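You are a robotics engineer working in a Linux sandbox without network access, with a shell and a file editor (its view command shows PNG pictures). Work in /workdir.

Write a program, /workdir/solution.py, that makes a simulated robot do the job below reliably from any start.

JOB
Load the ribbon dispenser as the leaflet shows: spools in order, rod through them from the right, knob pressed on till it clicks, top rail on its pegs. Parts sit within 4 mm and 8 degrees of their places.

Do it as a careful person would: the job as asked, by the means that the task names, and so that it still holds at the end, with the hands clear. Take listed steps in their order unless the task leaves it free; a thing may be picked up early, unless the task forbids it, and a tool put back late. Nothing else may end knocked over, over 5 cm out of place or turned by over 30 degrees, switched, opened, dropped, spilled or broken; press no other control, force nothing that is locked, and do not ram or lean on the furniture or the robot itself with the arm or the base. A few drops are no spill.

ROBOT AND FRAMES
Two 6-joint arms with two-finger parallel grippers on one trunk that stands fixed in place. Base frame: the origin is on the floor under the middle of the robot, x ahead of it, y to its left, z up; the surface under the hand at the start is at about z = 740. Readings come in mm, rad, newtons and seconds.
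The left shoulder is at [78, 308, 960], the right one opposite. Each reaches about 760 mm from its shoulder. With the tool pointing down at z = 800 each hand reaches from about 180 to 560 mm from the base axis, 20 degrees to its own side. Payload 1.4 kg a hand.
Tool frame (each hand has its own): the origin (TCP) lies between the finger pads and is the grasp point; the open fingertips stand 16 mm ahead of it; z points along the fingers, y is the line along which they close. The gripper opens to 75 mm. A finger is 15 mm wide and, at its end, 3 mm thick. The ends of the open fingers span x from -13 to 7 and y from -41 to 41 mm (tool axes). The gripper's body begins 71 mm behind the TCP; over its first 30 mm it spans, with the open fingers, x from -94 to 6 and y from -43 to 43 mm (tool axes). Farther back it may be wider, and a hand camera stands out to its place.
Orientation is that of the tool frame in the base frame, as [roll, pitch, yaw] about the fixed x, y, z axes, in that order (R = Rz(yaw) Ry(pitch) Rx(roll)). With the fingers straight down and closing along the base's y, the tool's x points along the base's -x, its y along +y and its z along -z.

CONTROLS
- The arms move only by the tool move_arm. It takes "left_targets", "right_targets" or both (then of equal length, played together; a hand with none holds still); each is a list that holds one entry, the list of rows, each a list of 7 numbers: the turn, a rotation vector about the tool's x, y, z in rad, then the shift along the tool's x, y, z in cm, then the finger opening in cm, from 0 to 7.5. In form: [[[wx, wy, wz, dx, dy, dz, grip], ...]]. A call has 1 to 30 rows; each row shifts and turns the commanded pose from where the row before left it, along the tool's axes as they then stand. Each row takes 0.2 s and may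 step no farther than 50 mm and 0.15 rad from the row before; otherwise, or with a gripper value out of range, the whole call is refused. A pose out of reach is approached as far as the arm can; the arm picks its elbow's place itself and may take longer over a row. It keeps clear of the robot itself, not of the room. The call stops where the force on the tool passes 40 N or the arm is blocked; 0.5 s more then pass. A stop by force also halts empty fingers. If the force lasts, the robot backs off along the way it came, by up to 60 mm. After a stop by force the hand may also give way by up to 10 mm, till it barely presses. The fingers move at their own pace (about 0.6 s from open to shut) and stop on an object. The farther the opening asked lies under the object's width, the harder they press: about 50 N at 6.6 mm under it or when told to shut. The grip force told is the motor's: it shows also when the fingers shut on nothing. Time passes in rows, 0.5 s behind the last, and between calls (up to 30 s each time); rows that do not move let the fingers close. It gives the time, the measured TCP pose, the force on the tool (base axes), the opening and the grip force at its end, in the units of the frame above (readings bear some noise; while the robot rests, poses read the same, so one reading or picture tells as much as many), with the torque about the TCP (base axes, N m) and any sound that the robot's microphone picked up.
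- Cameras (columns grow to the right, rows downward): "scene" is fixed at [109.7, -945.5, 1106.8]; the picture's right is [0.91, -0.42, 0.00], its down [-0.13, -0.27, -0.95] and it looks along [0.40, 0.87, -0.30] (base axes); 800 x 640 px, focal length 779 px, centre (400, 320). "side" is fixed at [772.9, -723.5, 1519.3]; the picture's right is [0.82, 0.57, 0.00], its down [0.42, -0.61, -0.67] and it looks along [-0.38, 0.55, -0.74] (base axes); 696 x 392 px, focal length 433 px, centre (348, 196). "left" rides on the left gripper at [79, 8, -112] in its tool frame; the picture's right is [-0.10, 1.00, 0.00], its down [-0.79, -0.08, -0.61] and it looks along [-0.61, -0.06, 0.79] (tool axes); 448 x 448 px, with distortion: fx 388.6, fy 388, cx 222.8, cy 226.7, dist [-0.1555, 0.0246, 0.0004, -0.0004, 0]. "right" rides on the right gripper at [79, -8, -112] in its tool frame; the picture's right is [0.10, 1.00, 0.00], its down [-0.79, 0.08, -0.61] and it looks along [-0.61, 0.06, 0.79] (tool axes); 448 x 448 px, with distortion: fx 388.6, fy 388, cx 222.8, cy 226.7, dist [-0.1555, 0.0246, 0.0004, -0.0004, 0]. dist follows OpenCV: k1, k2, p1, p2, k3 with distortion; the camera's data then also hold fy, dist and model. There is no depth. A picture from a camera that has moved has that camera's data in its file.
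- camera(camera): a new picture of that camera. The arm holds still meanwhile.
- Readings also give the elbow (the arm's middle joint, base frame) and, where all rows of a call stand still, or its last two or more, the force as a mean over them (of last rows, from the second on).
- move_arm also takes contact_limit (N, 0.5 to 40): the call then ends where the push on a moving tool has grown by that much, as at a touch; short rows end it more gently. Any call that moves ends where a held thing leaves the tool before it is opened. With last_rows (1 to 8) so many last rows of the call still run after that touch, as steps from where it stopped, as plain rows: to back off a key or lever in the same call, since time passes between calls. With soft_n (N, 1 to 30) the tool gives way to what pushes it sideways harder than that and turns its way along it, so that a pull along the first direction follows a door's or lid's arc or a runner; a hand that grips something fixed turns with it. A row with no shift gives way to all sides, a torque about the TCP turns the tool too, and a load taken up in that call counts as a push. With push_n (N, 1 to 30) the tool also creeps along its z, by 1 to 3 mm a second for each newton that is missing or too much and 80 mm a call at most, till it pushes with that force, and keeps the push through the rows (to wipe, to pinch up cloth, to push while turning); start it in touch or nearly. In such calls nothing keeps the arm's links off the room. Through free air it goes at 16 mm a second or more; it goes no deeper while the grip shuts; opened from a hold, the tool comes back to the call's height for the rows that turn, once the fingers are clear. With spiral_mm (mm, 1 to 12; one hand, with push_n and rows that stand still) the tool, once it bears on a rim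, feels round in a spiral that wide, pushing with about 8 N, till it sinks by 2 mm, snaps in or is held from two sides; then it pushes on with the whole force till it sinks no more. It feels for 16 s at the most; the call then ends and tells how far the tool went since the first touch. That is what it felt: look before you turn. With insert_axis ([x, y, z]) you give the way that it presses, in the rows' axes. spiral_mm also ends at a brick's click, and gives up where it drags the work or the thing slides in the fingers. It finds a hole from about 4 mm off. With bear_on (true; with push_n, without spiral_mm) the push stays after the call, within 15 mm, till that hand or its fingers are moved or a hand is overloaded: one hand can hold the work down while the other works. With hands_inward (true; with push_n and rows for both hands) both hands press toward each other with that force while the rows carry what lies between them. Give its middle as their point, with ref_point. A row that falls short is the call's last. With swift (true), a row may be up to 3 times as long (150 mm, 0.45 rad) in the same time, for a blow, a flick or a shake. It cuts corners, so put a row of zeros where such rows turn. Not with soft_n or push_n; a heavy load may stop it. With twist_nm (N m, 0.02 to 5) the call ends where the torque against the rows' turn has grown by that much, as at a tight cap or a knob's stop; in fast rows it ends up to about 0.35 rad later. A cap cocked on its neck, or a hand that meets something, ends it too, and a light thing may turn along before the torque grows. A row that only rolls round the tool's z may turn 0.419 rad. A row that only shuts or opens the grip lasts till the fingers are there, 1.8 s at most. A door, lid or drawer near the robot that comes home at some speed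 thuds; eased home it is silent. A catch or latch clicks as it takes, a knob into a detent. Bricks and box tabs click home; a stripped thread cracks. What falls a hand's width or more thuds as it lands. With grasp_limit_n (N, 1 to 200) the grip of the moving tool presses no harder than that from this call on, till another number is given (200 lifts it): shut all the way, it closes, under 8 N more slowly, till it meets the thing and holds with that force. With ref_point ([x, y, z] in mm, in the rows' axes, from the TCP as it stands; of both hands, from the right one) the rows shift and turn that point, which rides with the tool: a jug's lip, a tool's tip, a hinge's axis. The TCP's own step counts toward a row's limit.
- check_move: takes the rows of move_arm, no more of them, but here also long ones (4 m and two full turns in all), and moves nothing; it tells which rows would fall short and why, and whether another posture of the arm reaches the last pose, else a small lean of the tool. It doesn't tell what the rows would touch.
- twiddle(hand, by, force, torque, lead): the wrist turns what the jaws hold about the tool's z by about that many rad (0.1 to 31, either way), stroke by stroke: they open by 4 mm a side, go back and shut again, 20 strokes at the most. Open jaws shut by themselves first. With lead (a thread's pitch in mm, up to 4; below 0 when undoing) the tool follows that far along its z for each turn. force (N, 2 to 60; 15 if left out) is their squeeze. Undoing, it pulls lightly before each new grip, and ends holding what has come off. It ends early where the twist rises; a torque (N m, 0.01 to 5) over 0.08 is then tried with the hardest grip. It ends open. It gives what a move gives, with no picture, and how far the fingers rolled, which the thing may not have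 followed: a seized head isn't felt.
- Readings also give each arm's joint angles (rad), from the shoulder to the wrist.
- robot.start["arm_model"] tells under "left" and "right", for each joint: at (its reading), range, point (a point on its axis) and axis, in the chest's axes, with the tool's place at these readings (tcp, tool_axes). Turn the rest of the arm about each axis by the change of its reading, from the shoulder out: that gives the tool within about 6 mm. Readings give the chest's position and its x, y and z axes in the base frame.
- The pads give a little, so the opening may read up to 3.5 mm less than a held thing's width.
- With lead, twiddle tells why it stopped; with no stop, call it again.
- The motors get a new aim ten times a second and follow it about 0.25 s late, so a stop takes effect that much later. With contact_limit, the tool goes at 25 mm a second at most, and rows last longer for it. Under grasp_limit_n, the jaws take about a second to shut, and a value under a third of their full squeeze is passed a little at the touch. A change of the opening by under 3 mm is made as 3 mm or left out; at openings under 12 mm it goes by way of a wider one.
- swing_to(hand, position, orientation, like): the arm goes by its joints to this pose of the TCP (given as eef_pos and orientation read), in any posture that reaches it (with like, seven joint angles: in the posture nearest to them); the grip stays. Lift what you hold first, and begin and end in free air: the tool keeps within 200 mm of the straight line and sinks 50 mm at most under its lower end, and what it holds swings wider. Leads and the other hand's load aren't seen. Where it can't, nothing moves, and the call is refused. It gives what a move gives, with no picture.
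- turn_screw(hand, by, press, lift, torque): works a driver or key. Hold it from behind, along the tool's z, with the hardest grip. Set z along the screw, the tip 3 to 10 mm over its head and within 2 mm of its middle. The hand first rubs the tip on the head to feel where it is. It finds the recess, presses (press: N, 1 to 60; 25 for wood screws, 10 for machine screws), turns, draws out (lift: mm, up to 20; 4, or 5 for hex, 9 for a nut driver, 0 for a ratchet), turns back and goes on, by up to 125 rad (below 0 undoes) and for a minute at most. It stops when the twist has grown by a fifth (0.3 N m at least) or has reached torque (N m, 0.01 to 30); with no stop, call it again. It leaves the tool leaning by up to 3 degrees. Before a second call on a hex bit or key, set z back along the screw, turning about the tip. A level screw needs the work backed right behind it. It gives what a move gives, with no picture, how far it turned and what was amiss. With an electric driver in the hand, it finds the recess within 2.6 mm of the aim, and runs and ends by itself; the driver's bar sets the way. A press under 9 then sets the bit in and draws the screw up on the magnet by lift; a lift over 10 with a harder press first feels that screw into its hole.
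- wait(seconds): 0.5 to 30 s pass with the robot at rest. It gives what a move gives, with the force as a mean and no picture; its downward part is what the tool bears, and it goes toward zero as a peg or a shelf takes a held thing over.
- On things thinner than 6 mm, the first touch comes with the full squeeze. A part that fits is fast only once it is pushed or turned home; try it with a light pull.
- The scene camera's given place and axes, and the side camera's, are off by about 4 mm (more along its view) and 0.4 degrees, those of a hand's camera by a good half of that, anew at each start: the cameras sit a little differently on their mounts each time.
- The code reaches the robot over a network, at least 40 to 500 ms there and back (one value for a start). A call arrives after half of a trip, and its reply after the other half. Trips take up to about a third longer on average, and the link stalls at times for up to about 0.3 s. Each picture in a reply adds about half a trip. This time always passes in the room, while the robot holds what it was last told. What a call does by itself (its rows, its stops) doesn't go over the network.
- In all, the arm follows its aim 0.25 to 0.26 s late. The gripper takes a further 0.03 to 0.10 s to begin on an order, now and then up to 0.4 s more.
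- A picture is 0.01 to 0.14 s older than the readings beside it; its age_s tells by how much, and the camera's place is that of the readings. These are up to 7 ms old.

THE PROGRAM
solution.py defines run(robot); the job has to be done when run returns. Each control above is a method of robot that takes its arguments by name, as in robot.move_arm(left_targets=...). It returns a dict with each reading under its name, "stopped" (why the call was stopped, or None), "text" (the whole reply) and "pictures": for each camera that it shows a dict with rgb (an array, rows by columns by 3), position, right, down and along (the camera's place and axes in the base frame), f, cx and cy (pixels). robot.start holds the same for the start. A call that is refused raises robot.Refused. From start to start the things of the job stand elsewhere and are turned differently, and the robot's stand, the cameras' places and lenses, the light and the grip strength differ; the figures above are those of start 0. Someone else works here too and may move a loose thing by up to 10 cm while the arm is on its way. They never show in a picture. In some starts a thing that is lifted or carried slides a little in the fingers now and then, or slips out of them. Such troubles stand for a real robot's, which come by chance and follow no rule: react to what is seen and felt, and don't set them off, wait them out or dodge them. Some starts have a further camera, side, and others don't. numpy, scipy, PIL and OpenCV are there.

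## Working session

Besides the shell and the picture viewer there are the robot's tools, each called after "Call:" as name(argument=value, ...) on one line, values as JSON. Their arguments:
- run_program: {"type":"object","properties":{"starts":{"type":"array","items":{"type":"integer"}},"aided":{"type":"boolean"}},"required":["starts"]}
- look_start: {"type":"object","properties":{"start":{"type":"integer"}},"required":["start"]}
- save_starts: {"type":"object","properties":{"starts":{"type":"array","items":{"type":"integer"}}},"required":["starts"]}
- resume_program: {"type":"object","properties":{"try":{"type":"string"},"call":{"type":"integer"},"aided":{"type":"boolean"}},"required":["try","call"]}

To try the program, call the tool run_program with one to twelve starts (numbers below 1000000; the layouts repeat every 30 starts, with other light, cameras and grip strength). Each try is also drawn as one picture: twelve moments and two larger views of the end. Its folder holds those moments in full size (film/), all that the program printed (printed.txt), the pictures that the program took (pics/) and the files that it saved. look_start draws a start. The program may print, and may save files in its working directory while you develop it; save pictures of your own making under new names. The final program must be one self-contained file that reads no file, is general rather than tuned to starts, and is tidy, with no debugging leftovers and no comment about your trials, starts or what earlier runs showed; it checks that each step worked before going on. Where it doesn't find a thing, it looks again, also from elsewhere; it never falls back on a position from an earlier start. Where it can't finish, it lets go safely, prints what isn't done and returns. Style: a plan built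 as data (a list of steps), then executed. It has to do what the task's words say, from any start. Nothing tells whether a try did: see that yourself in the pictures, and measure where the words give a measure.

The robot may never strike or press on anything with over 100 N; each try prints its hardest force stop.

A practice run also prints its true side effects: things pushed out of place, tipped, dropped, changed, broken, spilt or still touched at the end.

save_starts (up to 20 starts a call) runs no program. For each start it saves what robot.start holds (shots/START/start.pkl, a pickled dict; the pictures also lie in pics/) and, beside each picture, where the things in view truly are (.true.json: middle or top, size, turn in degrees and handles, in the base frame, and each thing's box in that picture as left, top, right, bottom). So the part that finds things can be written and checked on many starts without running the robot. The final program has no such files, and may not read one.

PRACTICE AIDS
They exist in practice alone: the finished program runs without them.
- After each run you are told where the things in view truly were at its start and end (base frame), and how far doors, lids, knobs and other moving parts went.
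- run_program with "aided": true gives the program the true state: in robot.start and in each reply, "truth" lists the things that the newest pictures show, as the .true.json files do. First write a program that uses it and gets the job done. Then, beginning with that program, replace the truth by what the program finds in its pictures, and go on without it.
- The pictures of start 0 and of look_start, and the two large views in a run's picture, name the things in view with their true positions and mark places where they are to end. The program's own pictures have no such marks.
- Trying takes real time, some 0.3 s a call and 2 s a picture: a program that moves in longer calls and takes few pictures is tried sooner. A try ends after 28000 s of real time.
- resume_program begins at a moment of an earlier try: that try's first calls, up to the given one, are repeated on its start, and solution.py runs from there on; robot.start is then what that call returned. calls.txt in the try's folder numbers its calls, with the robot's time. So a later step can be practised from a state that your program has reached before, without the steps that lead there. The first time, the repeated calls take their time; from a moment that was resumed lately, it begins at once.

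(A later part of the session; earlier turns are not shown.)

```bash
cd /workdir; cat src/d_job.py
```

```text
# -------------------------------------------------------------------------------------------- the bench

ORDER = ("red", "black", "pink", "green", "white", "blue")
SPOOLS = {colour: spool_model(colour) for colour in (*ORDER, "yellow")}
PARTS = (DISPENSER, ROD, RAIL, *SPOOLS.values(), KNOB)

# Where the parts belong in the dispenser: how far to the left of its middle, and how high.
SEATS = {**{SPOOLS[colour]: ((2.5 - slot) * SLOT_PITCH, AXIS_HEIGHT) for slot, colour in enumerate(ORDER)},
         ROD: (ROD_MIDDLE, AXIS_HEIGHT), KNOB: (ROD_MIDDLE + KNOB_ON_ROD, AXIS_HEIGHT), RAIL: (0, RAIL_HEIGHT)}

# For each slot: the side (1 is left) to which the spool's foot is tipped, how far from that side it comes down,
# by how many degrees it is tipped, and how far above its seat it is let go.
SPOOL_ENTRIES = ((1, 7, 5, 1), *[(1, 4, 6, 1)] * 4, (-1, 1.7, 3, 4))

# Rounds of looks over the board: the spot for the left hand (the right one mirrors it) and the ways to look.
LOOKOUTS = (((-70, 320, (90, 0, -90)), (70, 300, (0,)), (50, 190, (90, 45)), (0, 45, (90,))),
            ((-100, 210, (45, 0)), (0, 340, (0, 45)), (100, 110, (45, 0)), (-90, 90, (90, 45))))


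class Bench:
    """The two arms, the fixed camera and where the parts were last seen."""

    def __init__(self, robot):
        self.robot, self.arms = robot, []
        self.places, self.homes, self.fitted = {}, {}, set()

    def scene(self):
        view = View(self.robot.camera(camera="scene")["pictures"]["scene"])
        view.T = self.scene_pose
        view.balance()
        return view

    def others(self, *models):
        """All parts but these, as (shapes, pose) pairs."""
        places = {**self.places, **{arm.held: arm.T @ arm.in_hand for arm in self.arms if arm.held}}
        return [(other.shapes, T) for other, T in places.items() if other not in models]

    def obstacles(self, *models):
        """All parts but these, and the holders that they were laid out in."""
        return self.others(*models) + [(model.holder, flat_pose(*T[:2, 3], 0, yaw_of(T)))
                                       for model, T in self.homes.items()]

    def riders(self):
        """The parts that the dispenser carries."""
        local = {model: apply(inverse(self.places[DISPENSER]), T[:3, 3]) for model, T in self.places.items()}
        return [model for model, (x, y, z) in local.items() if abs(x) < 35 and abs(y) < 210 and z > 32]

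    def set_place(self, model, T):
        if model is DISPENSER and model in self.places:
            for part in self.riders():
                self.places[part] = T @ inverse(self.places[model]) @ self.places[part]
        self.places[model] = T

    def note(self, model, fit):
        """Keeps a sure fit as the part's place, the way round that it was; tells whether it was sure."""
        if fit.sure:
            axis = fit.T[:3, 1]
            if model.turn_span == np.pi and axis @ self.places.get(model, np.eye(4))[:3, 1] < 0:
                axis = -axis
            yaw, pitch = np.arctan2(-axis[0], axis[1]), pitch_of(axis)
            if abs(pitch) > 80 * DEG:
                yaw, pitch = 0, np.sign(pitch) * np.pi / 2
            self.set_place(model, flat_pose(*fit.T[:3, 3], yaw, pitch if abs(pitch) > DEG else 0))
        return fit.sure

    def measure(self, model, views, place=None):
        """Fits the part near the place, by default its last one; where it can rest there, as resting."""
        T = self.places[model] if place is None else place
        out_of_holder = bool(model.holder) and distance(T, self.homes.get(model, T)) > 10
        rests = (*model.rests[out_of_holder:], *model.perches[:1])
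        height, slope = min(rests, key=lambda rest: abs(rest[0] - T[2, 3]) + abs(rest[1] - 90 * abs(T[2, 1])))
        pitch = np.copysign(np.pi / 2, T[2, 1]) if slope == 90 else slope * DEG
        if abs(T[2, 3] - height) < 4.5 and abs(pitch_of(T[:3, 1]) - pitch) < 4 * DEG:
            return measure(model, views, flat_pose(*T[:2, 3], height, yaw_of(T), pitch), LEVEL, self.others(model))
        return measure(model, views, T, ASKEW, self.others(model))

    def seek(self, model, views, middle=(0, 0), half=BOARD_HALF + 30):
        """Looks for the part at its last place, within half of middle and on the dispenser; tells if it is found."""
        last = self.measure(model, views) if model in self.places else Fit(np.eye(4), 0.0, 0)
        if last.sure and last.support > 0.62:
            return self.note(model, last)
        fits = [find(model, views, model.rests, np.array(middle), half, self.others(model))]
        if DISPENSER in self.places and model in self.homes:
            fits.append(find(model, views, model.perches, self.places[DISPENSER][:2, 3], (70, 220), self.others(model)))
        fits = [self.measure(model, views, fit.T) for fit in fits if fit.sure]
        return self.note(model, max([last, *fits], key=lambda fit: fit.merit * fit.support * (1 + 0.3 * (fit is last))))

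    def follow(self, model, views):
        """Measures the part at or near its last place; gives how far it lies from there."""
        before = self.places[model]
        if not self.seek(model, views, before[:2, 3], (110, 110)):
            raise Trouble(f"the {model.name} isn't where it was seen")
        return distance(before, self.places[model], 50)

    def survey(self):
        """Looks over the whole board with both hands and the fixed camera for all loose parts."""
        views, missing = [], [model for model in PARTS if model not in self.fitted]
        for lookouts in LOOKOUTS:
            for x, y, yaws in lookouts:
                play({arm: arm.route(sight(arm, (x, y * arm.side, 0), 300, -arm.side * np.array(yaws)))
                      for arm in self.arms})
                views += [arm.look() for arm in self.arms]
            for index, arm in enumerate(self.arms):
                arm.count_cells(views[index::2])
            fixed = self.scene()
            missing = [model for model in missing if not self.seek(model, [*views, fixed])]
            self.homes = {**self.places, **self.homes}
            if not missing:
                return
        for model in missing:
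            if model is not SPOOLS["yellow"]:
                raise Trouble(f"can't find the {model.name}")

    def park(self, *arms):
        """Takes the hands up and aside; on the left, where the wall is, no farther than the board reaches."""
        left_end = apply(self.board, BOARD_HALF[1] * Y)[1]
        spots = {arm: inverse(self.board) @ hand_pose((290, min(420 * arm.side, left_end), 930), 0) for arm in arms}
        play({arm: arm.route(T) for arm, T in spots.items() if distance(arm.T, T) > 30})

    def other(self, arm):
        return self.right if arm is self.left else self.left


# --------------------------------------------------------------------------------- taking and letting go

@dataclass
class Grasp:
    """The hand's pose in a part's frame, the part's width there and the force that it takes.

    placing turns the part's frame into one that is the same to the part, but handier.
    """
    T: np.ndarray
    width: float
    force: float
    placing: np.ndarray = field(default_factory=pose)

    @property
    def opening(self):
        return min(self.width + 28, OPEN)

    @property
    def hand(self):
        return self.placing @ self.T


def all_round(diameter, length, depth):
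    """Grasps on a round part: across it at all slants, reaching so deep past its middle, and on its two ends."""
    across = [Grasp(hand_pose((0, 0, 0), yaw * DEG, tilt * DEG) @ pose((-0.4, 0, depth - 16)), diameter, 18)
              for tilt in (0, 25, -25, -45, 50) for yaw in (-90, 90)]
    return across + [Grasp(tip_pose((0, 0, -depth), yaw * DEG), length, 18) for yaw in (0, 180)]


SPOOL_GRASPS = [Grasp(tip_pose((0, y, z), -90 * DEG, tilt * DEG), 50, 30)
                for y, z, tilt in ((3, -12, 0), *[(-1.5, -12, 26)] * 4, (1, -6, 32))]
ROD_GRASP = Grasp(tip_pose((0, -100.5, -8), -90 * DEG), 21.4, 60)
KNOB_GRASP = Grasp(tip_pose((0, 2, -2.3), -90 * DEG, 38 * DEG), 22, 12)
RAIL_GRASPS = [Grasp(tip_pose((0, 0, z), 90 * DEG), 28, 40) for z in (-7.5, -3)]
DISPENSER_GRASPS = [Grasp(flat_pose(0, 0, 0, yaw * DEG) @ tip_pose((-2, 0, z), 0, tilt * DEG), width, 30)
                    for yaw, z, width in ((0, 22, 57), (180, 22, 57), (90, 19, 60), (-90, 19, 60))
                    for tilt in (0, 15, 30)]
SPARE_GRASPS = {
    **{spool: all_round(50, 22, 6) for spool in SPOOLS.values()},
    KNOB: all_round(22, 20, 4),
    ROD: [Grasp(tip_pose((0, -99, -6), yaw * DEG, tilt * DEG), 21.4, 60) for tilt in (0, 25) for yaw in (-90, 90)],
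    RAIL: [Grasp(tip_pose((0, y, z), 90 * DEG, tilt * DEG), 28, 60)
           for y in (0, -35, 35, -70, 70) for z, tilt in ((-3, 0), (-1, 25))],
}


def rolled(degrees):
    """A turn of a round part about its axis that leans the hand on it toward the robot."""
    return pose(R=turn(-Y * degrees * DEG))


def placings(model, T):
    """The turns that are the same to the part at T, beginning with those that leave the hand upright."""
    rolls = range(0, 360, 20) if abs(T[2, 1]) > 0.9 else (0, 8, 15, -8, 22, -15, 30)
    for roll in rolls if model.rolls else (0,):
        for flip in (0, np.pi) if model.two_way else (0,):
            yield rolled(roll) @ pose(R=turn(Z * flip))


def is_free(hand, opening, obstacles):
    """Whether a hand can come down to this pose clear of the board, the obstacles and what stands beyond the board."""
    points = apply(hand, hand_points(opening))
    beyond = (points[:, :2] * (1, -1) > BOARD_HALF + 45).any(1)
    return (hand[2, 2] < -0.6 and (points[:, 2] > np.where(beyond, 85, 0.2)).all()
            and not hidden(points, hand[:3, 3] + 5000 * Z, obstacles).any())


def hold_for(bench, arm, model, place, grasps):
    """The first of the grasps that the arm can use on the part at the place, with its placing; or None."""
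    obstacles = bench.obstacles(model)
    for grasp in grasps:
        for placing in placings(model, place):
            hand = place @ placing @ grasp.T
            if is_free(hand, grasp.opening, obstacles) and arm.reaches(hand, shifted(hand, 40 * Z)):
                return replace(grasp, placing=placing)
    return None


def hole_shows(view, face):
    """Whether the end of the knob that lies at the origin of the pose face has a dark hole in its middle."""
    ring = KNOB.shapes[0].ring(spread(0, 2 * np.pi, 0.4))
    middle, rim = (np.median(view.pick(view.rgb[..., 0], view.project(apply(face, radius * ring))[0]))
                   for radius in (1.5, 7))
    return middle < 0.7 * rim


def orient_knob(bench, view):
    """Turns the knob's place round where the picture shows that its hole is at the other end."""
    T = bench.places[KNOB]
    facing = unit(apply(inverse(T), view.eye))[1]
    if abs(facing) > 0.3 and hole_shows(view, T @ pose(np.sign(facing) * 10 * Y)) != (facing < 0):
        bench.places[KNOB] = flat_pose(*T[:3, 3], yaw_of(T) + np.pi * (abs(T[2, 1]) < 1), -pitch_of(T[:3, 1]))


def in_sight_of(bench, model):
    """What to measure for the part's place: the dispenser, once the part sits in it."""
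    return DISPENSER if model in bench.fitted else model


def look_closely(bench, arm, model, grasps):
    """Hovers over the part till its place is confirmed; gives the first grasp that can be used there, or None.

    The grasp is given for the part as it lies, rolled or turned round as needed.
    """
    for _ in range(4):
        before = bench.places[model]
        if not (grasp := hold_for(bench, arm, model, before, grasps)):
            return None
        hand = before @ grasp.hand
        arm.go(arm.above(hand @ pose(-40 * Z), hand[2, 3] + 65))
        bench.follow(in_sight_of(bench, model), [view := arm.look()])
        if model is KNOB:
            orient_knob(bench, view)
        if distance(before, bench.places[model], 50) < 6:
            return grasp
    raise Trouble(f"the {model.name} doesn't stay in one place")


def grip(bench, arm, model, grasp):
    """From above the part, goes down and grips it."""
    arm.grip, seen = grasp.opening, in_sight_of(bench, model)
    arm.move(shifted(bench.places[model] @ grasp.hand, 10 * Z))
    for _ in range(3):
        arm.settle(bench.places[model] @ grasp.hand)
        if not bench.note(seen, bench.measure(seen, [arm.look()])):
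            raise Trouble(f"the {model.name} doesn't show between the fingers")
        if distance(arm.T, bench.places[model] @ grasp.hand) < 3:
            break
    else:
        raise Trouble(f"the fingers don't get round the {model.name}")
    arm.in_hand = inverse(arm.T) @ bench.places[model] @ grasp.placing
    arm.in_hand[1, 3] = 0
    arm.set_grip(0, grasp_limit_n=grasp.force)
    if not grasp.width - 5 < arm.opening < grasp.width + 2:
        raise Trouble(f"the fingers closed to {arm.opening:.0f} mm on the {model.name}, not to {grasp.width:.0f}")
    arm.held, arm.grasp = model, grasp


def still_held(arm):
    return arm.held is not None and arm.opening > arm.grasp.width - 6


def check_hold(bench, arm, views):
    """Measures anew how the held part sits in the hand, where it may have slid or swung."""
    if not still_held(arm):
        raise Trouble(f"the {arm.held.name} has left the fingers")
    best = Fit(np.eye(4), 0.0, 0, -1.0)
    for drop, swing in ((0, 0), (2, 0), (6, 0), (11, 0), *((3, k * angle) for angle in (9, 20, 35) for k in (1, -1))):
        guess = shifted(arm.T @ pose(R=turn(Y * swing * DEG)) @ arm.in_hand, -drop * Z)
        fit = measure(arm.held, views, guess, [3, 0.5, 3, 0.02, 0.06, 0.02], bench.others(arm.held),
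                      axes=arm.T[:3, :3], reach=16 if drop else 8)
        if fit.sure and fit.support > max(1.2 * best.support, 0.62 * bool(swing)):
            best = fit
        if best.support > 0.66:
            break
    if not best.sure:
        raise Trouble(f"the {arm.held.name} doesn't show in the hand")
    arm.in_hand = inverse(arm.T) @ best.T


def let_go(bench, arm, away=45 * Z):
    """Opens the fingers, no wider than needed, and draws the hand away."""
    if arm.held in bench.fitted:
        bench.places[arm.held] = seat(bench, *SEATS[arm.held])
    elif arm.held:
        bench.note(arm.held, Fit(arm.T @ arm.in_hand, 1.0, 100, 1.0))
    arm.held = arm.way_out = None
    arm.set_grip(min(arm.opening + 16, OPEN))
    arm.move(arm.above(shifted(arm.T, away * (1, 1, 0)), arm.T[2, 3] + away[2]), step=12)
    arm.grip = OPEN


def spare_places(bench, model):
    """Where the part can be laid down: in its holder, or else on a free spot of the board."""
    home, points = bench.homes[model], points_on([(model.shapes, np.eye(4))])
    if cKDTree(points_on(bench.others(model))).query(apply(home, points))[0].min() > 8:
        yield home
    clutter = cKDTree(points_on(bench.obstacles(model)))
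    spots = sorted(np.mgrid[-90:91:45, -270:271:45].reshape(2, -1).T, key=lambda spot: norm(spot - home[:2, 3]))
    for x, y in spots:
        for yaw in (0, 45, -45, 135, -135):
< truncated lines 307-424 >
...))
            and within(left, pose((0, 110, AXIS_HEIGHT)), KNOB_GRASP)
            and all(within(right, pose((0, y, AXIS_HEIGHT)), ROD_GRASP) for y in (20, -225))
            and all(within(right, pose(z * Z), RAIL_GRASPS[0]) for z in (RAIL_HEIGHT, 105)))


def work_place(bench):
    handy = apply(inverse(bench.board), (370, -90, BOARD_TOP))
    places = sorted((flat_pose(x, y, 0) for x in range(-100, 41, 15) for y in range(-45, 76, 15)),
                    key=lambda T: norm(T[:3, 3] - handy))
    for spare in (8.0, 3.0, 0.0):
        for T in places:
            if workable(bench, T, spare):
                return T
    raise Trouble("there is no place for the dispenser that both hands reach")


def label_shows(view, D):
    """Whether the side of the dispenser that faces the camera has the red lettering in its middle."""
    spots = np.mgrid[40:41, -55:56, 3:11].reshape(3, -1).T * (np.sign(apply(inverse(D), view.eye)[0]), 1, 1)
    uv, ok = view.project(apply(D, spots))
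    if ok.mean() < 0.8:
        raise Trouble("the dispenser's side is out of view")
    redness, aside = np.log(view.pick(view.rgb, uv) + 10) @ REDNESS[:, 0], np.abs(spots[:, 1])
    return redness[ok & (aside < 17)].mean() - np.median(redness[ok & (aside > 22)]) > 0.07


def look_at_dispenser(bench):
    """Measures the dispenser from one of its long sides and, while it is empty, finds out which is its front."""
    arm = bench.right
    for _ in range(3):
        D = bench.places[DISPENSER]
        yaw = wrapped(yaw_of(D) - 0.4, np.pi) + 0.4
        arm.go(sight(arm, apply(D, 15 * Z), 260, (yaw / DEG, wrapped(yaw + np.pi) / DEG)))
        if bench.follow(DISPENSER, [view := arm.look()]) < 15:
            D = bench.places[DISPENSER]
            if not bench.riders() and label_shows(view, D) != (apply(inverse(D), view.eye)[0] < 0):
                bench.set_place(DISPENSER, D @ flat_pose(0, 0, 0, np.pi))
            return bench.places[DISPENSER]
    raise Trouble("the dispenser doesn't stay in one place")


def carry_plan(bench, D, goal):
    """A hand, a grasp, and the dispenser's way to the goal or as far round toward it as the wrist turns."""
    clutter, plans = cKDTree(points_on(bench.obstacles(DISPENSER, *bench.riders()))[:, :2]), []
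    middles = sorted(np.mgrid[-60:61:20, -40:61:20].reshape(2, -1).T,
                     key=lambda spot: norm(spot - goal[:2, 3]) - 8 * min(clutter.query(spot)[0], 130))
    for arm in (bench.right, bench.left):
        grasps = [grasp for grasp in DISPENSER_GRASPS if hold_for(bench, arm, DISPENSER, D, [grasp])]
        for grasp, middle, sense in ((g, m, s) for g in grasps for m in middles[:2] for s in (1, -1)):
            whole, way = sense * (-sense * yaw_of(D) % (2 * np.pi)), [D]
            for yaw in yaw_of(D) + np.linspace(0, whole, int(abs(whole) / 0.25) + 2):
                if not arm.reaches(flat_pose(*middle, 16, yaw) @ grasp.T):
                    break
                way.append(flat_pose(*middle, 0, yaw))
            else:
                way += [goal] * arm.reaches(goal @ grasp.T, goal @ pose(60 * Z) @ grasp.T)
            cost = 10 * abs(yaw_of(way[-1])) + (way[-1] is not goal) + 0.01 * len(way)
            plans.append((cost + 15 * (grasp.width > 58) + 0.1 * grasp.T[2, 2], arm, grasp, way))
        if plans:
            return min(plans, key=lambda plan: plan[0])[1:]
    raise Trouble("the dispenser is out of reach")


def set_up_dispenser(bench):
    """Turns and moves the dispenser till its front faces the robot at a place where both hands can work."""
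    for _ in range(5):
        bench.park(bench.left)
        D = look_at_dispenser(bench)
        if workable(bench, D):
            return bench.park(bench.right)
        arm, grasp, way = carry_plan(bench, D, work_place(bench))
        bench.park(bench.other(arm))
        if look_closely(bench, arm, DISPENSER, [grasp]) and distance(D, bench.places[DISPENSER], 50) < 15:
            grip(bench, arm, DISPENSER, grasp)
            arm.move(shifted(arm.T, 18 * Z), step=8)
            arm.move(*(shifted(T, 18 * Z) @ grasp.T for T in way[1:]), step=30)
            arm.move(way[-1] @ grasp.T, step=4)
            let_go(bench, arm)
    raise Trouble("the dispenser doesn't get to face the robot")


# ---------------------------------------------------------------------------------------- the loading

# Sideways and upward shifts, in mm, for further tries at a hole.
NUDGES = ((0, 0), (0, 1.5), (1.5, 0), (0, -1.5), (-1.5, 0))


def seat(bench, y, z=AXIS_HEIGHT):
    return bench.places[DISPENSER] @ pose((0, y, z))


def in_dispenser(bench, arm, y=0.0):
    """Where the point of the held part that lies so far along its axis is, in the dispenser's frame."""
    return apply(inverse(bench.places[DISPENSER]) @ arm.T @ arm.in_hand, y * Y)


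def track_dispenser(bench, views, within=12):
    """Measures the dispenser anew, where the views hold enough of it."""
    if bench.measure(DISPENSER, views).points >= 50 and (moved := bench.follow(DISPENSER, views)) > within:
        raise Trouble(f"the dispenser has moved by {moved:.0f} mm")


def is_seated(bench, model, within=3.0):
    """Whether the part was last seen at its seat, to that many mm and to 5 degrees."""
    T, place = bench.places[model], seat(bench, *SEATS[model])
    straight = abs(T[:3, 1] @ place[:3, 1]) if model.two_way else T[:3, 1] @ place[:3, 1]
    return distance(T, place) < within and straight > np.cos(5 * DEG)


def confirm(bench, model, views, within=3.3):
    """Checks in the views that the part sits at its seat."""
    place = seat(bench, *SEATS[model])
    freedom = {ROD: SEATED, RAIL: ASKEW}.get(model, np.maximum(SEATED, [0, 0, 0, 0, 0, 0.05]))
    fit = measure(model, views, place, freedom, bench.others(model), axes=place[:3, :3])
    if not (bench.note(model, fit) and is_seated(bench, model, within)):
        bench.fitted.discard(model)
        raise Trouble(f"the {model.name} doesn't sit in its place")
    bench.fitted.add(model)


def load_spool(bench, colour, slot):
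    """Lowers the spool tipped, so that one flange dips into the slot first and leads it in along the divider."""
    arm, spool = bench.left, SPOOLS[colour]
    _, wide, _, drop = SPOOL_ENTRIES[slot]

    def hand(*place):
        return bench.places[DISPENSER] @ over_slot(slot, *place) @ lean @ inverse(arm.in_hand)

    if is_seated(bench, spool):
        return bench.fitted.add(spool)
    bench.park(bench.right)
    take(bench, arm, spool, [SPOOL_GRASPS[slot]])
    for lean in map(rolled, (0, 8, -8, 15)):
        if arm.reaches(*(bench.places[DISPENSER] @ T @ lean @ inverse(arm.in_hand) for T in slot_range(slot))):
            break
    arm.go(hand(-wide, 65))
    arm.way_out = arm.T
    for nudge in (0, 1.5, -1.5):
        check_hold(bench, arm, [view := arm.look()])
        track_dispenser(bench, [view])
        if not is_free(hand(0, drop + 2), arm.opening + 8, bench.others(spool)):
            raise Trouble(f"the {spool.name} has swung round in the fingers")
        arm.settle(hand(-wide, 63))
        arm.ease(hand(-wide, 30), step=5)
        arm.settle(hand(-1.5, 20, True))
        arm.ease(*(hand(aside + nudge, rise, True) for aside, rise in ((1.8, 16.5), (1.8, 11.5), (-2.2, 10), (-1, 6))),
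                 step=1.2)
        log("entry", in_dispenser(bench, arm) - (0, *SEATS[spool]), arm.force)
        if in_dispenser(bench, arm)[2] < AXIS_HEIGHT + 10:
            break
        arm.ease(hand(-wide, 22), hand(-wide, 65), step=6)
    else:
        raise Trouble(f"the {spool.name} stays on top of a divider")
    arm.ease(hand(0, drop), step=4)
    let_go(bench, arm, np.array([0, -2 if slot == 0 else 0, 45]))
    track_dispenser(bench, [view := arm.look()])
    confirm(bench, spool, [view])


def watch(bench, y, reach, yaws):
    """Brings the left hand to where its camera sees the dispenser's axis at y."""
    bench.left.go(sight(bench.left, seat(bench, y)[:3, 3], reach, yaws))


def watch_left_end(bench):
    watch(bench, 95, 230, (-45, -60, -30, -90))


def insert_rod(bench):
    """Pushes the rod home while the left hand's camera watches; the right hand keeps hold of its head."""
    arm, watcher = bench.right, bench.left

    def hand(tip, across=0.0, up=0.0):
        return seat(bench, tip - ROD_TIP) @ pose((across, 0, up)) @ inverse(arm.in_hand)

    def tip():
        return in_dispenser(bench, arm, ROD_TIP)

    bench.park(watcher)
    take(bench, arm, ROD, [ROD_GRASP])
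    outside = -PLATE_OUTSIDE - 25
    if tip()[1] < -PLATE_OUTSIDE or norm(tip()[::2] - (0, AXIS_HEIGHT)) > 8:
        arm.go(arm.above(hand(outside), 110))
        watch(bench, -110, 270, (-30, -45, -15, -60))
        track_dispenser(bench, [watcher.look()])
        arm.move(hand(outside), step=15)
        for _ in range(3):
            arm.settle(hand(outside))
            before, views = tip(), [arm.look(), watcher.look(), bench.scene()]
            check_hold(bench, arm, views)
            track_dispenser(bench, views[:2])
            if norm(tip() - before) < 10:
                break
        arm.settle(hand(outside + 19))
    arm.way_out = None if ROD in bench.fitted else hand(outside)
    watch_left_end(bench)
    for depth in [y for y in (-70, -20, 30, 68, 92) if y > tip()[1]] + [ROD_TIP + ROD_MIDDLE]:
        for nudge in NUDGES:
            arm.ease(hand(depth, *nudge), step=4)
            track_dispenser(bench, [watcher.look()], 60)
            log("rod", depth, nudge, tip())
            if tip()[1] > depth - 4:
                break
            arm.ease(hand(tip()[1] - 12), step=4)
            if depth < 50:
                check_hold(bench, arm, [arm.look(), watcher.look(), bench.scene()])
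        else:
            raise Trouble("the rod doesn't go through")
    if not still_held(arm):
        raise Trouble("the rod has left the fingers")
    arm.way_out, bench.places[ROD] = None, seat(bench, *SEATS[ROD])
    bench.fitted.add(ROD)


def squeeze_together(bench):
    """Presses the hands toward each other along the rod, ever harder, till a click is heard; tells if it was."""
    knob, last = seat(bench, *SEATS[KNOB]), 0
    bench.left.sounds = []
    for force in (6, 12, 18, 23, 27, 31, 0):
        clicked = any(word in sound for sound in bench.left.sounds for word in ("snap", "click"))
        force *= not clicked
        play({arm: arm.strained(knob[:3, 3], -arm.side * last * knob[:3, 1], -arm.side * force * knob[:3, 1],
                                3 * DEG * (arm is bench.left and force > 10)) for arm in bench.arms})
        log("press", force, in_dispenser(bench, bench.left, -10), in_dispenser(bench, bench.right, ROD_TIP), bench.left.force, bench.right.force)
        if not force:
            return clicked
        last = force


def press_knob(bench):
    """The left hand presses the knob on the rod's tip while the right hand backs the rod's head."""
    arm, holder = bench.left, bench.right

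    def hand(face, across=0.0, up=0.0):
        return seat(bench, face + 10) @ pose((across, 0, up)) @ inverse(arm.in_hand)

    if KNOB in bench.fitted:
        return
    if holder.held is not ROD:
        get_ready_to_grip(bench, arm, KNOB, [KNOB_GRASP])
        insert_rod(bench)
    take(bench, arm, KNOB, [KNOB_GRASP])
    arm.move(shifted(arm.T, 20 * Z), step=8)
    arm.set_grip(0, grasp_limit_n=60)
    arm.go(hand(135, up=40))
    check_hold(bench, arm, [view := arm.look()])
    track_dispenser(bench, [view])
    arm.way_out = hand(125)
    arm.move(hand(125), step=10)
    for nudge in NUDGES:
        arm.settle(hand(115))
        check_hold(bench, arm, [view := arm.look()])
        track_dispenser(bench, [view])
        arm.settle(hand(112, *nudge))
        arm.ease(hand(95, *nudge), step=2)
        log("on", in_dispenser(bench, arm, -10), in_dispenser(bench, holder, ROD_TIP))
        if in_dispenser(bench, holder, ROD_TIP)[1] - in_dispenser(bench, arm, -10)[1] > 6:
            break
    else:
        raise Trouble("the knob doesn't slip over the rod's tip")
    if not squeeze_together(bench):
        raise Trouble("the knob doesn't click")
    bench.fitted.add(KNOB)
    let_go(bench, arm, np.array([0, 20, 45]))
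    let_go(bench, holder, np.array([0, -8, 55]))


def fit_rail(bench):
    arm = bench.right

    def hand(height, along=0.0, across=0.0):
        return seat(bench, along, height) @ pose(across * X) @ way_round @ inverse(arm.in_hand)

    def ends():
        return np.array([in_dispenser(bench, arm, y) for y in (-PEG_PLACE, PEG_PLACE)])

    def look():
        views = [arm.look(), bench.scene()]
        check_hold(bench, arm, views)
        track_dispenser(bench, views[:1])

    if is_seated(bench, RAIL, 2):
        return bench.fitted.add(RAIL)
    bench.park(bench.left)
    take(bench, arm, RAIL, RAIL_GRASPS)
    way_round = np.eye(4)
    arm.go(hand(108))
    look()
    for nudge in NUDGES:
        arm.settle(hand(97))
        look()
        arm.settle(hand(94, *nudge), within=0.7)
        log("rail", *ends())
        arm.ease(hand(84, *nudge), step=1.0)
        log("rail", *ends())
        look()
        log("rail", *ends())
        if ends()[:, 2].max() < 88.5:
            break
    else:
        raise Trouble("the rail stays on top of a peg")
    arm.ease(hand(RAIL_HEIGHT - 2), step=1.0)
    log("rail", *ends(), arm.force)
    let_go(bench, arm)
    track_dispenser(bench, [view := arm.look()])
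    confirm(bench, RAIL, [view, bench.scene()], 2.5)


def centre_rod(bench):
    """Pressing the knob on leaves the rod at the right end of its play; the shut fingers nudge it to its place."""
    arm = bench.right

    def hand(middle):
        return seat(bench, middle) @ tip_pose((0, -ROD_TIP - 5.9, -5), -90 * DEG)

    watch_left_end(bench)
    further = 0.0
    for count in range(4):
        track_dispenser(bench, [view := bench.left.look()])
        confirm(bench, KNOB, [view], 6)
        short = -apply(inverse(seat(bench, *SEATS[KNOB])), bench.places[KNOB][:3, 3])[1]
        log("centre", short)
        if short < 0.9:
            return arm.move(arm.above(shifted(arm.T, -8 * Y), 100), step=12)
        further += min(short, 2.5) * (count > 0)
        if not count:
            arm.grip = 14.0
            arm.go(hand(-20), 95)
            arm.settle(hand(-12))
            arm.look()
        arm.ease(hand(ROD_MIDDLE + further), step=1.0)
    raise Trouble("the rod doesn't slide to its place")


def inspect(bench):
    """Looks at the loaded dispenser from both ends, and takes the hands away."""
    views = []
    for arm in bench.arms:
        bench.park(bench.other(arm))
        arm.go(sight(arm, seat(bench, 70 * arm.side)[:3, 3], 260, -arm.side * np.array([45, 60, 30, 90])))
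        views.append(arm.look())
    bench.park(*bench.arms)
    views.append(bench.scene())
    track_dispenser(bench, views, 200)
    for model in (KNOB, RAIL):
        confirm(bench, model, views)
        log("final", model.name, gap(seat(bench, *SEATS[model]), bench.places[model]) * U)
```

```bash
cd /workdir; sed -n 300,428p src/d_job.py
```

```text
    home, points = bench.homes[model], points_on([(model.shapes, np.eye(4))])
    if cKDTree(points_on(bench.others(model))).query(apply(home, points))[0].min() > 8:
        yield home
    clutter = cKDTree(points_on(bench.obstacles(model)))
    spots = sorted(np.mgrid[-90:91:45, -270:271:45].reshape(2, -1).T, key=lambda spot: norm(spot - home[:2, 3]))
    for x, y in spots:
        for yaw in (0, 45, -45, 135, -135):
            T = flat_pose(x, y, 0.5 - points[:, 2].min(), yaw * DEG)
            there = apply(T, points)
            if (np.abs(there[:, :2]) < BOARD_HALF - 15).all() and clutter.query(there)[0].min() > 20:
                yield T


def landing_for(bench, arm, model, place, grasp):
    """How the part, held at the grasp, can be set down at the place: level, or a little tipped if it is short."""
    for pitch in (0, 15, -15) if model.rolls and model is not ROD else (0,):
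        tipped = place @ flat_pose(0, 0, abs(pitch) / 6, 0, pitch * DEG)
        if usable := hold_for(bench, arm, model, tipped, [grasp]):
            return tipped @ usable.hand
    return None


def put_down(bench, arm, hand):
    arm.go(shifted(hand, 15 * Z))
    arm.ease(shifted(hand, Z), step=3)
    let_go(bench, arm)


def lay_ready(bench, worker, model, grasps):
    """Moves a part that lies awkwardly to where the worker can use one of the grasps on it."""
    picks = [(arm, grasp) for arm in (worker, bench.other(worker)) for grasp in SPARE_GRASPS[model]
             if hold_for(bench, arm, model, bench.places[model], [grasp])]
    goals = (place for place in spare_places(bench, model) if picks and hold_for(bench, worker, model, place, grasps))
    for place, (arm, grasp) in ((place, pick) for place in goals for pick in picks):
        if (hand := landing_for(bench, arm, model, place, grasp)) is not None:
            bench.park(bench.other(arm))
            before = bench.places[model]
            if (grasp := look_closely(bench, arm, model, [grasp])) and before[:3, 1] @ bench.places[model][:3, 1] > 0:
                grip(bench, arm, model, grasp)
                put_down(bench, arm, hand)
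            return bench.park(*[arm] * (arm is not worker))
    raise Trouble(f"no hand can get hold of the {model.name} where it lies")


def get_ready_to_grip(bench, arm, model, grasps):
    """Brings the hand over the part, after laying that ready if none of the grasps suits; gives the one to use."""
    for _ in range(4):
        if grasp := look_closely(bench, arm, model, grasps):
            return grasp
        if bench.other(arm).held:
            raise Trouble(f"the {model.name} lies awkwardly")
        lay_ready(bench, arm, model, grasps)
    raise Trouble(f"the {model.name} doesn't come to lie right")


def take(bench, arm, model, grasps):
    grip(bench, arm, model, get_ready_to_grip(bench, arm, model, grasps))


def free_hands(bench):
    """Backs the hands out of their work; a part that isn't fitted is laid down again."""
    for arm in bench.arms:
        arm.read(bench.robot.wait(seconds=0.5))
        if not still_held(arm):
            arm.held = None
        if arm.held and arm.way_out is not None:
            way_out, arm.way_out = arm.way_out, None
            arm.move(way_out, step=8)
        if arm.held is DISPENSER:
            arm.ease(flat_pose(*(arm.T @ arm.in_hand)[:2, 3], 0, yaw_of(arm.T @ arm.in_hand)) @ inverse(arm.in_hand), step=3)
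        if arm.held in (None, DISPENSER, *bench.fitted):
            let_go(bench, arm)
    for arm in bench.arms:
        if model := arm.held:
            bench.park(bench.other(arm))
            grasp = Grasp(inverse(arm.in_hand), arm.grasp.width, arm.grasp.force)
            hands = (landing_for(bench, arm, model, place, grasp) for place in spare_places(bench, model))
            hand = next((hand for hand in hands if hand is not None), None)
            if hand is None:
                raise Trouble(f"there is no place to lay the {model.name} down")
            put_down(bench, arm, hand)
    bench.park(*bench.arms)


# ------------------------------------------------------------------------------------ getting ready

def find_bearings(bench):
    """Finds the board in the fixed camera's picture and sets both arms up to work in its frame."""
    view = View(bench.robot.camera(camera="scene")["pictures"]["scene"])
    told, board = view.T, find_board(view)
    if board is None:
        raise Trouble("the board doesn't show")
    view.T = inverse(board) @ told
    doubt = carried(view.eye) @ np.diag(np.square([8, 8, 4, 0.01, 0.01, 0.02])) @ carried(view.eye).T
    pose_from_grid(view, doubt + np.diag(np.square([4, 4, 4, 0.005, 0.005, 0.005])))
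    board, bench.scene_pose = told @ inverse(view.T), view.T
    bench.board = flat_pose(*board[:2, 3], BOARD_TOP, yaw_of(board))
    bench.left, bench.right = bench.arms = [Arm(bench.robot, name, bench.board) for name in ("left", "right")]


def over_slot(slot, aside, rise, tipped=False):
    """A spool's pose in the dispenser's frame with its foot so far beside and above its seat."""
    side, _, tip, _ = SPOOL_ENTRIES[slot]
    foot = (0, SEATS[SPOOLS[ORDER[slot]]][0] + side * aside, AXIS_HEIGHT - SPOOL_RADIUS + rise)
    return pose(foot, turn(X * side * tip * DEG * tipped)) @ pose(SPOOL_RADIUS * Z)


def slot_range(slot):
    """The poses between which a spool moves on its way into the slot."""
    return [over_slot(slot, 0, 0), over_slot(slot, -2, 20, True), over_slot(slot, -SPOOL_ENTRIES[slot][1], 65)]


def workable(bench, D, spare=0.0):
    """Whether both hands can do all their work on a dispenser at D, with so many mm to spare."""
    def within(arm, T, grasp):
        hand = D @ T @ grasp.T
        ways = (X - Y, Y - X) if spare else (X,)
        return arm.reaches(*(shifted(hand, spare * way) for way in ways)) and is_free(hand, grasp.opening, clutter)

    left, right, clutter = bench.left, bench.right, bench.obstacles(DISPENSER, *bench.riders())
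    near = apply(inverse(D), points_on(clutter))
    beside = np.linalg.norm(np.maximum(np.abs(near[:, :2]) - (40, 95), 0), axis=1) < 20 + spare
    in_line = (np.abs(near[:, 0]) < 25) & (np.abs(near[:, 1] + 110) < 240) & (near[:, 2] > 26)
    return (abs(yaw_of(D)) < 8 * DEG and not (beside | in_line).any()
            and all(within(left, T @ rolled(15), SPOOL_GRASPS[slot]) for slot in (4, 5, 0) for T in slot_range(slot))
            and within(left, pose((0, 110, AXIS_HEIGHT)), KNOB_GRASP)
            and all(within(right, pose((0, y, AXIS_HEIGHT)), ROD_GRASP) for y in (20, -225))
            and all(within(right, pose(z * Z), RAIL_GRASPS[0]) for z in (RAIL_HEIGHT, 105)))
```

```bash
cd /workdir; cat src/e_plan.py src/z_debug.py; cat tools/fake.py
```

```text
# --------------------------------------------------------------------------------------------- the plan

@dataclass
class Step:
    name: str
    action: object
    arguments: tuple = ()
    on_dispenser: bool = True
    tries: int = 5


PLAN = [
    Step("find the board", find_bearings, on_dispenser=False),
    Step("find the parts", Bench.survey, on_dispenser=False, tries=2),
    Step("turn the dispenser to face the robot", set_up_dispenser, on_dispenser=False),
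    *(Step(f"load the {colour} spool", load_spool, (colour, slot)) for slot, colour in enumerate(ORDER)),
    Step("push the rod through", insert_rod),
    Step("press the knob on", press_knob),
    Step("centre the rod", centre_rod),
    Step("put the rail on its pegs", fit_rail),
    Step("check the whole", inspect, tries=2),
]


def say(*words):
    print(*words)


def recover(bench, step):
    """Frees the hands and takes stock, so that the step can begin afresh."""
    if bench.homes:
        free_hands(bench)
        bench.survey()
    if step.on_dispenser and not workable(bench, bench.places[DISPENSER]):
        set_up_dispenser(bench)


def attempt(bench, step):
    for count in range(step.tries):
        try:
            if count:
                recover(bench, step)
            step.action(bench, *step.arguments)
            return True
        except Trouble as trouble:
            say(f"{step.name}: {trouble}")
    return False


def stand_down(bench):
    """Lays down what the hands hold and takes them away."""
    for _ in range(3):
        try:
            return bench.arms and free_hands(bench)
        except Trouble as trouble:
            say(f"freeing the hands: {trouble}")


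def carry_out(bench, steps):
    for index, step in enumerate(steps):
        if not attempt(bench, step):
            stand_down(bench)
            say("Not done:", "; ".join(step.name for step in steps[index:]))
            return


def run(robot):
    carry_out(Bench(robot), PLAN)


import pickle,traceback,base64,zlib,io,time
np.set_printoptions(precision=2,suppress=True,linewidth=170)
U=np.array([1,1,1,57.3,57.3,57.3])
SAVED=[];NOW=[0,0];RESUME=None
def log(*a):
    with open('log.txt','a') as f: print('%d/%.0f'%tuple(NOW),*[('%.2f'%x if isinstance(x,float) else x) for x in a],file=f)
class Proxy:
    def __init__(s,r):s.r=r;s.start=r.start;s.Refused=r.Refused
    def __getattr__(s,n):
        def f(**k):
            NOW[0]+=1;r=getattr(s.r,n)(**k);NOW[1]=r.get('time',NOW[1]);note_truth(r)
            if n!='camera':
                for l in r['text'].split('\n'):
                    if not l.startswith(('stops so far','time','left_','right_','chest','left joints','right joints')):log('  TEXT',l)
                if r.get('stopped'):log('  STOPPED',r['stopped'])
            return r
        return f
def keep(v,tag=''):
    pickle.dump(dict(v.__dict__,maps={},rgb=v.rgb.astype('u1'),tag=tag,fits=None),open('v%03d.pkl'%len(SAVED),'wb'));v.k=len(SAVED);SAVED.append(tag)
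_look=Arm.look
def look(self):
    b=self.T;t=self.told;v=_look(self);v.hand=self.T;v.opening=self.opening;v.mount=self.mount;keep(v,self.name)
    log(' look',v.k,self.name,v.on_grid,(gap(b,self.T)*U).round(1),'creep %.1f'%norm(gap(t,self.told)[:3]),'at',self.T[:3,3].round(),'grip',self.opening);return v
Arm.look=look
_scene=Bench.scene
def scene(self):
    v=_scene(self);keep(v,'scene');log(' scene',v.k);return v
Bench.scene=scene
_measure=measure;DEPTH=[0]
def record(m,views,f):
    with open('fits.pkl','ab') as o:pickle.dump((m.name,[v.k for v in views],f.T,f.support,f.merit),o)
def measure(m,views,guess,*a,**o):
    f=_measure(m,views,guess,*a,**o)
    if not DEPTH[0]:log('  fit',m.name,(gap(guess,f.T)*U).round(1),'sup',f.support,'merit',float(f.merit),'n',f.points);record(m,views,f)
    return f
_find=find
def find(m,views,*a,**o):
    DEPTH[0]+=1;f=_find(m,views,*a,**o);DEPTH[0]-=1
    log('  FIND',m.name,f.T[:3,3].round(1),'yaw',float(yaw_of(f.T)/DEG),'pitch',float(np.arcsin(f.T[2,1])/DEG),'sup',f.support,'merit',float(f.merit));record(m,views,f);return f
_tinit=Trouble.__init__
def tinit(self,*a):_tinit(self,*a);self.logged=False
Trouble.__init__=tinit
CLASSES={c.__name__:c for c in(Bench,Arm,Chain,Calibration,Grasp)}
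class Pk(pickle.Pickler):
    def persistent_id(s,o):
        if isinstance(o,Proxy):return 'robot'
        if isinstance(o,Model):return 'm:'+o.name
        if isinstance(o,type) and o.__name__ in CLASSES:return 'c:'+o.__name__
def unpk(b,robot):
    class Up(pickle.Unpickler):
        def persistent_load(s,i):return robot if i=='robot' else CLASSES[i[2:]] if i[0]=='c' else {m.name:m for m in PARTS}[i[2:]]
    return Up(io.BytesIO(b)).load()
def checkpoint(bench,k):
    with open('c%d.pkl'%k,'wb') as f:Pk(f).dump(bench)
    open('c%d.txt'%k,'w').write(str(NOW[0]))
_attempt=attempt
_ease=Arm.ease
_play=play
def play(aims):
    t=_play(aims)
    with open('moves.txt','a') as f:
        for a in aims:print(NOW[0],a.name,len(aims[a]),(gap(a.calibration.forward(a.goal)[0],a.T)*U).round(1),'F',a.force,file=f)
    return t
def ease(self,*ts,**o):
    _ease(self,*ts,**o);target=ts[-1];a=len(ts)
    with open('ease.txt','a') as f:print(NOW[0],self.name,a,o,(gap(target,self.T)*U).round(1),'q',((self.joints-self.goal)/DEG).round(2),'bias',(self.bias/DEG).round(2),file=f)
Arm.ease=ease
def attempt(bench,step):
    k=PLAN.index(step);checkpoint(bench,k);log('STEP',k,step.name,'real %.0f'%(time.time()-T0));return _attempt(bench,step)
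_print=print
def say(*a):
    log('SAY',*a);_print(str(NOW[0]),*[str(x)[:110] for x in a])
def _wrap(name):
    f=globals()[name]
    def g(*a,**o):
        log(' >',name,*[x.name for x in a if hasattr(x,'name')]);return f(*a,**o)
    globals()[name]=g
for _n in('lay_ready','free_hands','grip','put_down','recover','carry_plan'):_wrap(_n)
_run=run;T0=time.time()
def run(robot):
    robot=Proxy(robot)
    if RESUME is None:_run(robot)
    else:
        k,NOW[0],data=RESUME;bench=unpk(zlib.decompress(base64.b64decode(data)),robot);carry_out(bench,PLAN[k:])
    log('END real %.0f'%(time.time()-T0))
TRUE={}
def note_truth(r):
    for t in r.get('truth') or []:
        TRUE[t['name']]=t
        pickle.dump((NOW[0],t),open('truths.pkl','ab'))
"""kinematic mock: fake.py layouts... [drop=part,x,y,yaw,rest] [rand=seed]"""
import lib
from dbg import *
import traceback
NAMES={'ribbon dispenser':DISPENSER,'spool rod':ROD,'red top rail':RAIL,'red end knob':KNOB,**{c+' satin spool':m for c,m in SPOOLS.items()}}
class Refused(Exception):pass
class V:
    def __init__(s,T):s.T=T;s.eye=T[:3,3]
class Fake:
    Refused=Refused
    def __init__(s,n):
        s.start,th=shot(n);s.B=tpose(th['grey project board'],746);s.world={}
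        for k,m in NAMES.items():
            p=apply(inverse(s.B),th[k]['centre'])
            s.world[m]=flat_pose(p[0],p[1],0,np.radians(th[k]['yaw']-th['grey project board']['yaw'])) if m is DISPENSER else flat_pose(*p)
        s.cmd={h:read_pose(s.start,h) for h in('left','right')};s.q={h:np.array(s.start[h+'_joint angles']) for h in s.cmd}
        s.open={h:75. for h in s.cmd};s.held={};s.t=0;s.hits={};s.fitted={};s.drop=None;s.step='';s.near=999;s.calls=0
    def reply(s,stopped=None,text=''):
        r={'stopped':stopped,'text':text}
        for h,T in s.cmd.items():r.update({h+'_eef_pos':T[:3,3],h+'_orientation':Rotation.from_matrix(T[:3,:3]).as_euler('xyz'),h+'_joint angles':s.q[h],h+'_force':[0,0,0],h+'_grip_width':s.open[h]})
        return r
    def hand(s,h):a=s.arms[h];return a.calibration.forward(s.q[h][a.chain.used])[0]
    def wait(s,**k):return s.reply()
    def swing_to(s,**k):return s.reply()
    def move_arm(s,**k):
        s.calls+=1;text=''
        for i in range(len(next(v for n,v in k.items() if 'targ' in n)[0])):
            s.t+=.2
            for h,a in s.arms.items():
                if h+'_targets' not in k:continue
                r=np.array(k[h+'_targets'][0][i]);assert norm(r[3:6])<=5 and norm(r[:3])<=.15 and 0<=r[6]<=7.5
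                s.cmd[h]=s.cmd[h]@pose(r[3:6]*10,turn(r[:3]))
                q=solve_joints(a.chain.forward,s.cmd[h],s.q[h][a.chain.used],a.chain.range)
                if q is None:text+='out of reach\n'
                else:s.q[h][a.chain.used]=q
                T=s.hand(h)
                if r[6]==0 and h not in s.held and s.open[h]>0:
                    m=min(s.world,key=lambda m:np.linalg.norm(apply(s.world[m],(0,-99,0) if m is ROD else (0,0,20) if m is DISPENSER else 0*Z)-apply(T,10*Z)))
                    s.held[h]=(m,inverse(T)@s.world[m]);s.open[h]=57 if m is DISPENSER else {ROD:21,KNOB:21,RAIL:28}.get(m,49);s.z0=T[2,3]
                elif r[6]>0:
                    if h in s.held:
                        m=s.held.pop(h)[0];W=s.world[m];p=apply(inverse(s.world[DISPENSER]),W[:3,3])
                        if m is DISPENSER:s.world[m]=flat_pose(*W[:2,3],0,yaw_of(W))
                        elif abs(p[0])<5 and abs(p[1])<112 and p[2]>30:
                            y={ROD:-2.5,KNOB:105.5,RAIL:0}.get(m,round((p[1]-13.5)/27)*27+13.5);s.fitted[m]=pose((0,y,78.5 if m is RAIL else 40.6));s.world[m]=s.world[DISPENSER]@s.fitted[m]
                        else:s.world[m]=flat_pose(*(W[:3,3]-Z),np.arctan2(-W[0,1],W[1,1]))
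                    s.open[h]=r[6]*10
                if s.pressing:text+='heard: snap\n'*(i==0);continue
                skip=[]
                if h in s.held:
                    m,ih=s.held[h];s.world[m]=T@ih;skip=[m]
                    if m is DISPENSER:
                        for p,L in s.fitted.items():s.world[p]=s.world[m]@L
                        skip+=list(s.fitted)
                    elif s.drop and s.drop[0] is m and T[2,3]>s.z0+40:
                        s.world[m]=s.drop[1];s.drop=None;del s.held[h];s.open[h]=0;return s.reply('left the tool')
                    pts=apply(s.world[m],m.surface[0])
                    for o,W in s.world.items():
                        if o in skip or (o is DISPENSER and abs(apply(inverse(W),s.world[m][:3,3])[0])<6) or (m is ROD and o in s.fitted) or (m is KNOB and o is ROD):continue
                        if inside(pts,o,W):s.hits[(s.step,'held '+m.name,o.name)]=1
                if i%2==0:
                    pts=apply(T,hand_points(s.open[h]+2))
                    if pts[:,2].min()<-2.5:s.hits[(s.step,h,'board')]=round(pts[:,2].min())
                    for o,W in s.world.items():
                        if o not in skip and inside(pts,o,W):s.hits[(s.step,h,o.name)]=s.hits.get((s.step,h,o.name),0)+1
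            if i%3==0 and not s.pressing:
                P=[apply(s.hand(h),np.vstack([hand_points(75)[::3],[(-45,0,-z) for z in(100,150,200)]])) for h in s.cmd];d=cKDTree(P[0]).query(P[1])[0].min()
                if d<s.near:s.near=d;s.nearstep=s.step
        return s.reply(text=text)
def inside(p,o,W):
    if np.linalg.norm(p-W[:3,3],axis=1).min()>125:return False
    p=apply(inverse(W),p)
    for sh in o.shapes:
        if isinstance(sh,Box):
            if ((p>np.add(sh.low,1.5))&(p<np.add(sh.high,-1.5))).all(1).any():return True
        elif sh.length>4:
            d=np.roll(p-sh.centre,-sh.axis,1)
            if ((abs(d[:,0])<sh.length/2-1.5)&(np.hypot(d[:,1],d[:,2])<sh.radius-1.5)).any():return True
    return False
R=None;VERB=False
def f_measure(m,views,guess,*a,**o):
    W=R.world[m]
    if distance(W,guess)>15:return Fit(guess,0,0)
    ax=W[:3,1]*(np.sign(W[:3,1]@guess[:3,1]) if m.turn_span==np.pi else 1)
    return Fit(pose(W[:3,3],turn(np.cross(guess[:3,1],ax))@guess[:3,:3]),1,100,1) if ax@guess[:3,1]>.9 else Fit(guess,0,0)
def f_find(m,views,rests,mid,half,others=()):
    return Fit(R.world[m],1,100,1) if (abs(R.world[m][:2,3]-mid)<half).all() else Fit(np.eye(4),0,0)
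def bearings(b):
    b.board=R.B;b.left,b.right=b.arms=[Arm(R,h,R.B) for h in('left','right')];R.arms={a.name:a for a in b.arms}
    for a in b.arms:a.calibration.state[3]=0
_sq=lib.squeeze_together
def sq(b):R.pressing=True;r=_sq(b);R.pressing=False;return r
_att=lib.attempt
def att(b,st):R.step=st.name;return _att(b,st)
lib.measure=f_measure;lib.find=f_find;lib.camera_mount=lambda *a:None;lib.log=lambda *a:VERB and print(*a);lib.U=U;lib.FRICTION=np.zeros(6)
lib.Arm.look=lambda s:V(s.T@s.mount);lib.Bench.scene=lambda s:None;lib.squeeze_together=sq;lib.attempt=att
lib.label_shows=lambda v,D:apply(inverse(R.world[DISPENSER]),v.eye)[0]<0
lib.hole_shows=lambda v,F:apply(inverse(R.world[KNOB]),F[:3,3])[1]<0
lib.PLAN[0].action=bearings
def trial(n,drop=None,steps=None,setup=None):
    global R
    R=Fake(n);R.pressing=False;R.drop=drop;b=Bench(R);t=time.time()
    if setup:setup(R)
    try:lib.carry_out(b,[lib.PLAN[k] for k in steps] if steps else lib.PLAN)
    except Exception:traceback.print_exc()
    print(n,'t %.0f cpu %.0f'%(R.t,time.time()-t),'fitted',len(R.fitted),'D',R.world[DISPENSER][:2,3].round(),'near %.0f'%R.near,R.nearstep[:12],R.hits or '',flush=True)
    return b
if __name__=='__main__':
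    for n in sys.argv[1:]:trial(int(n))
```

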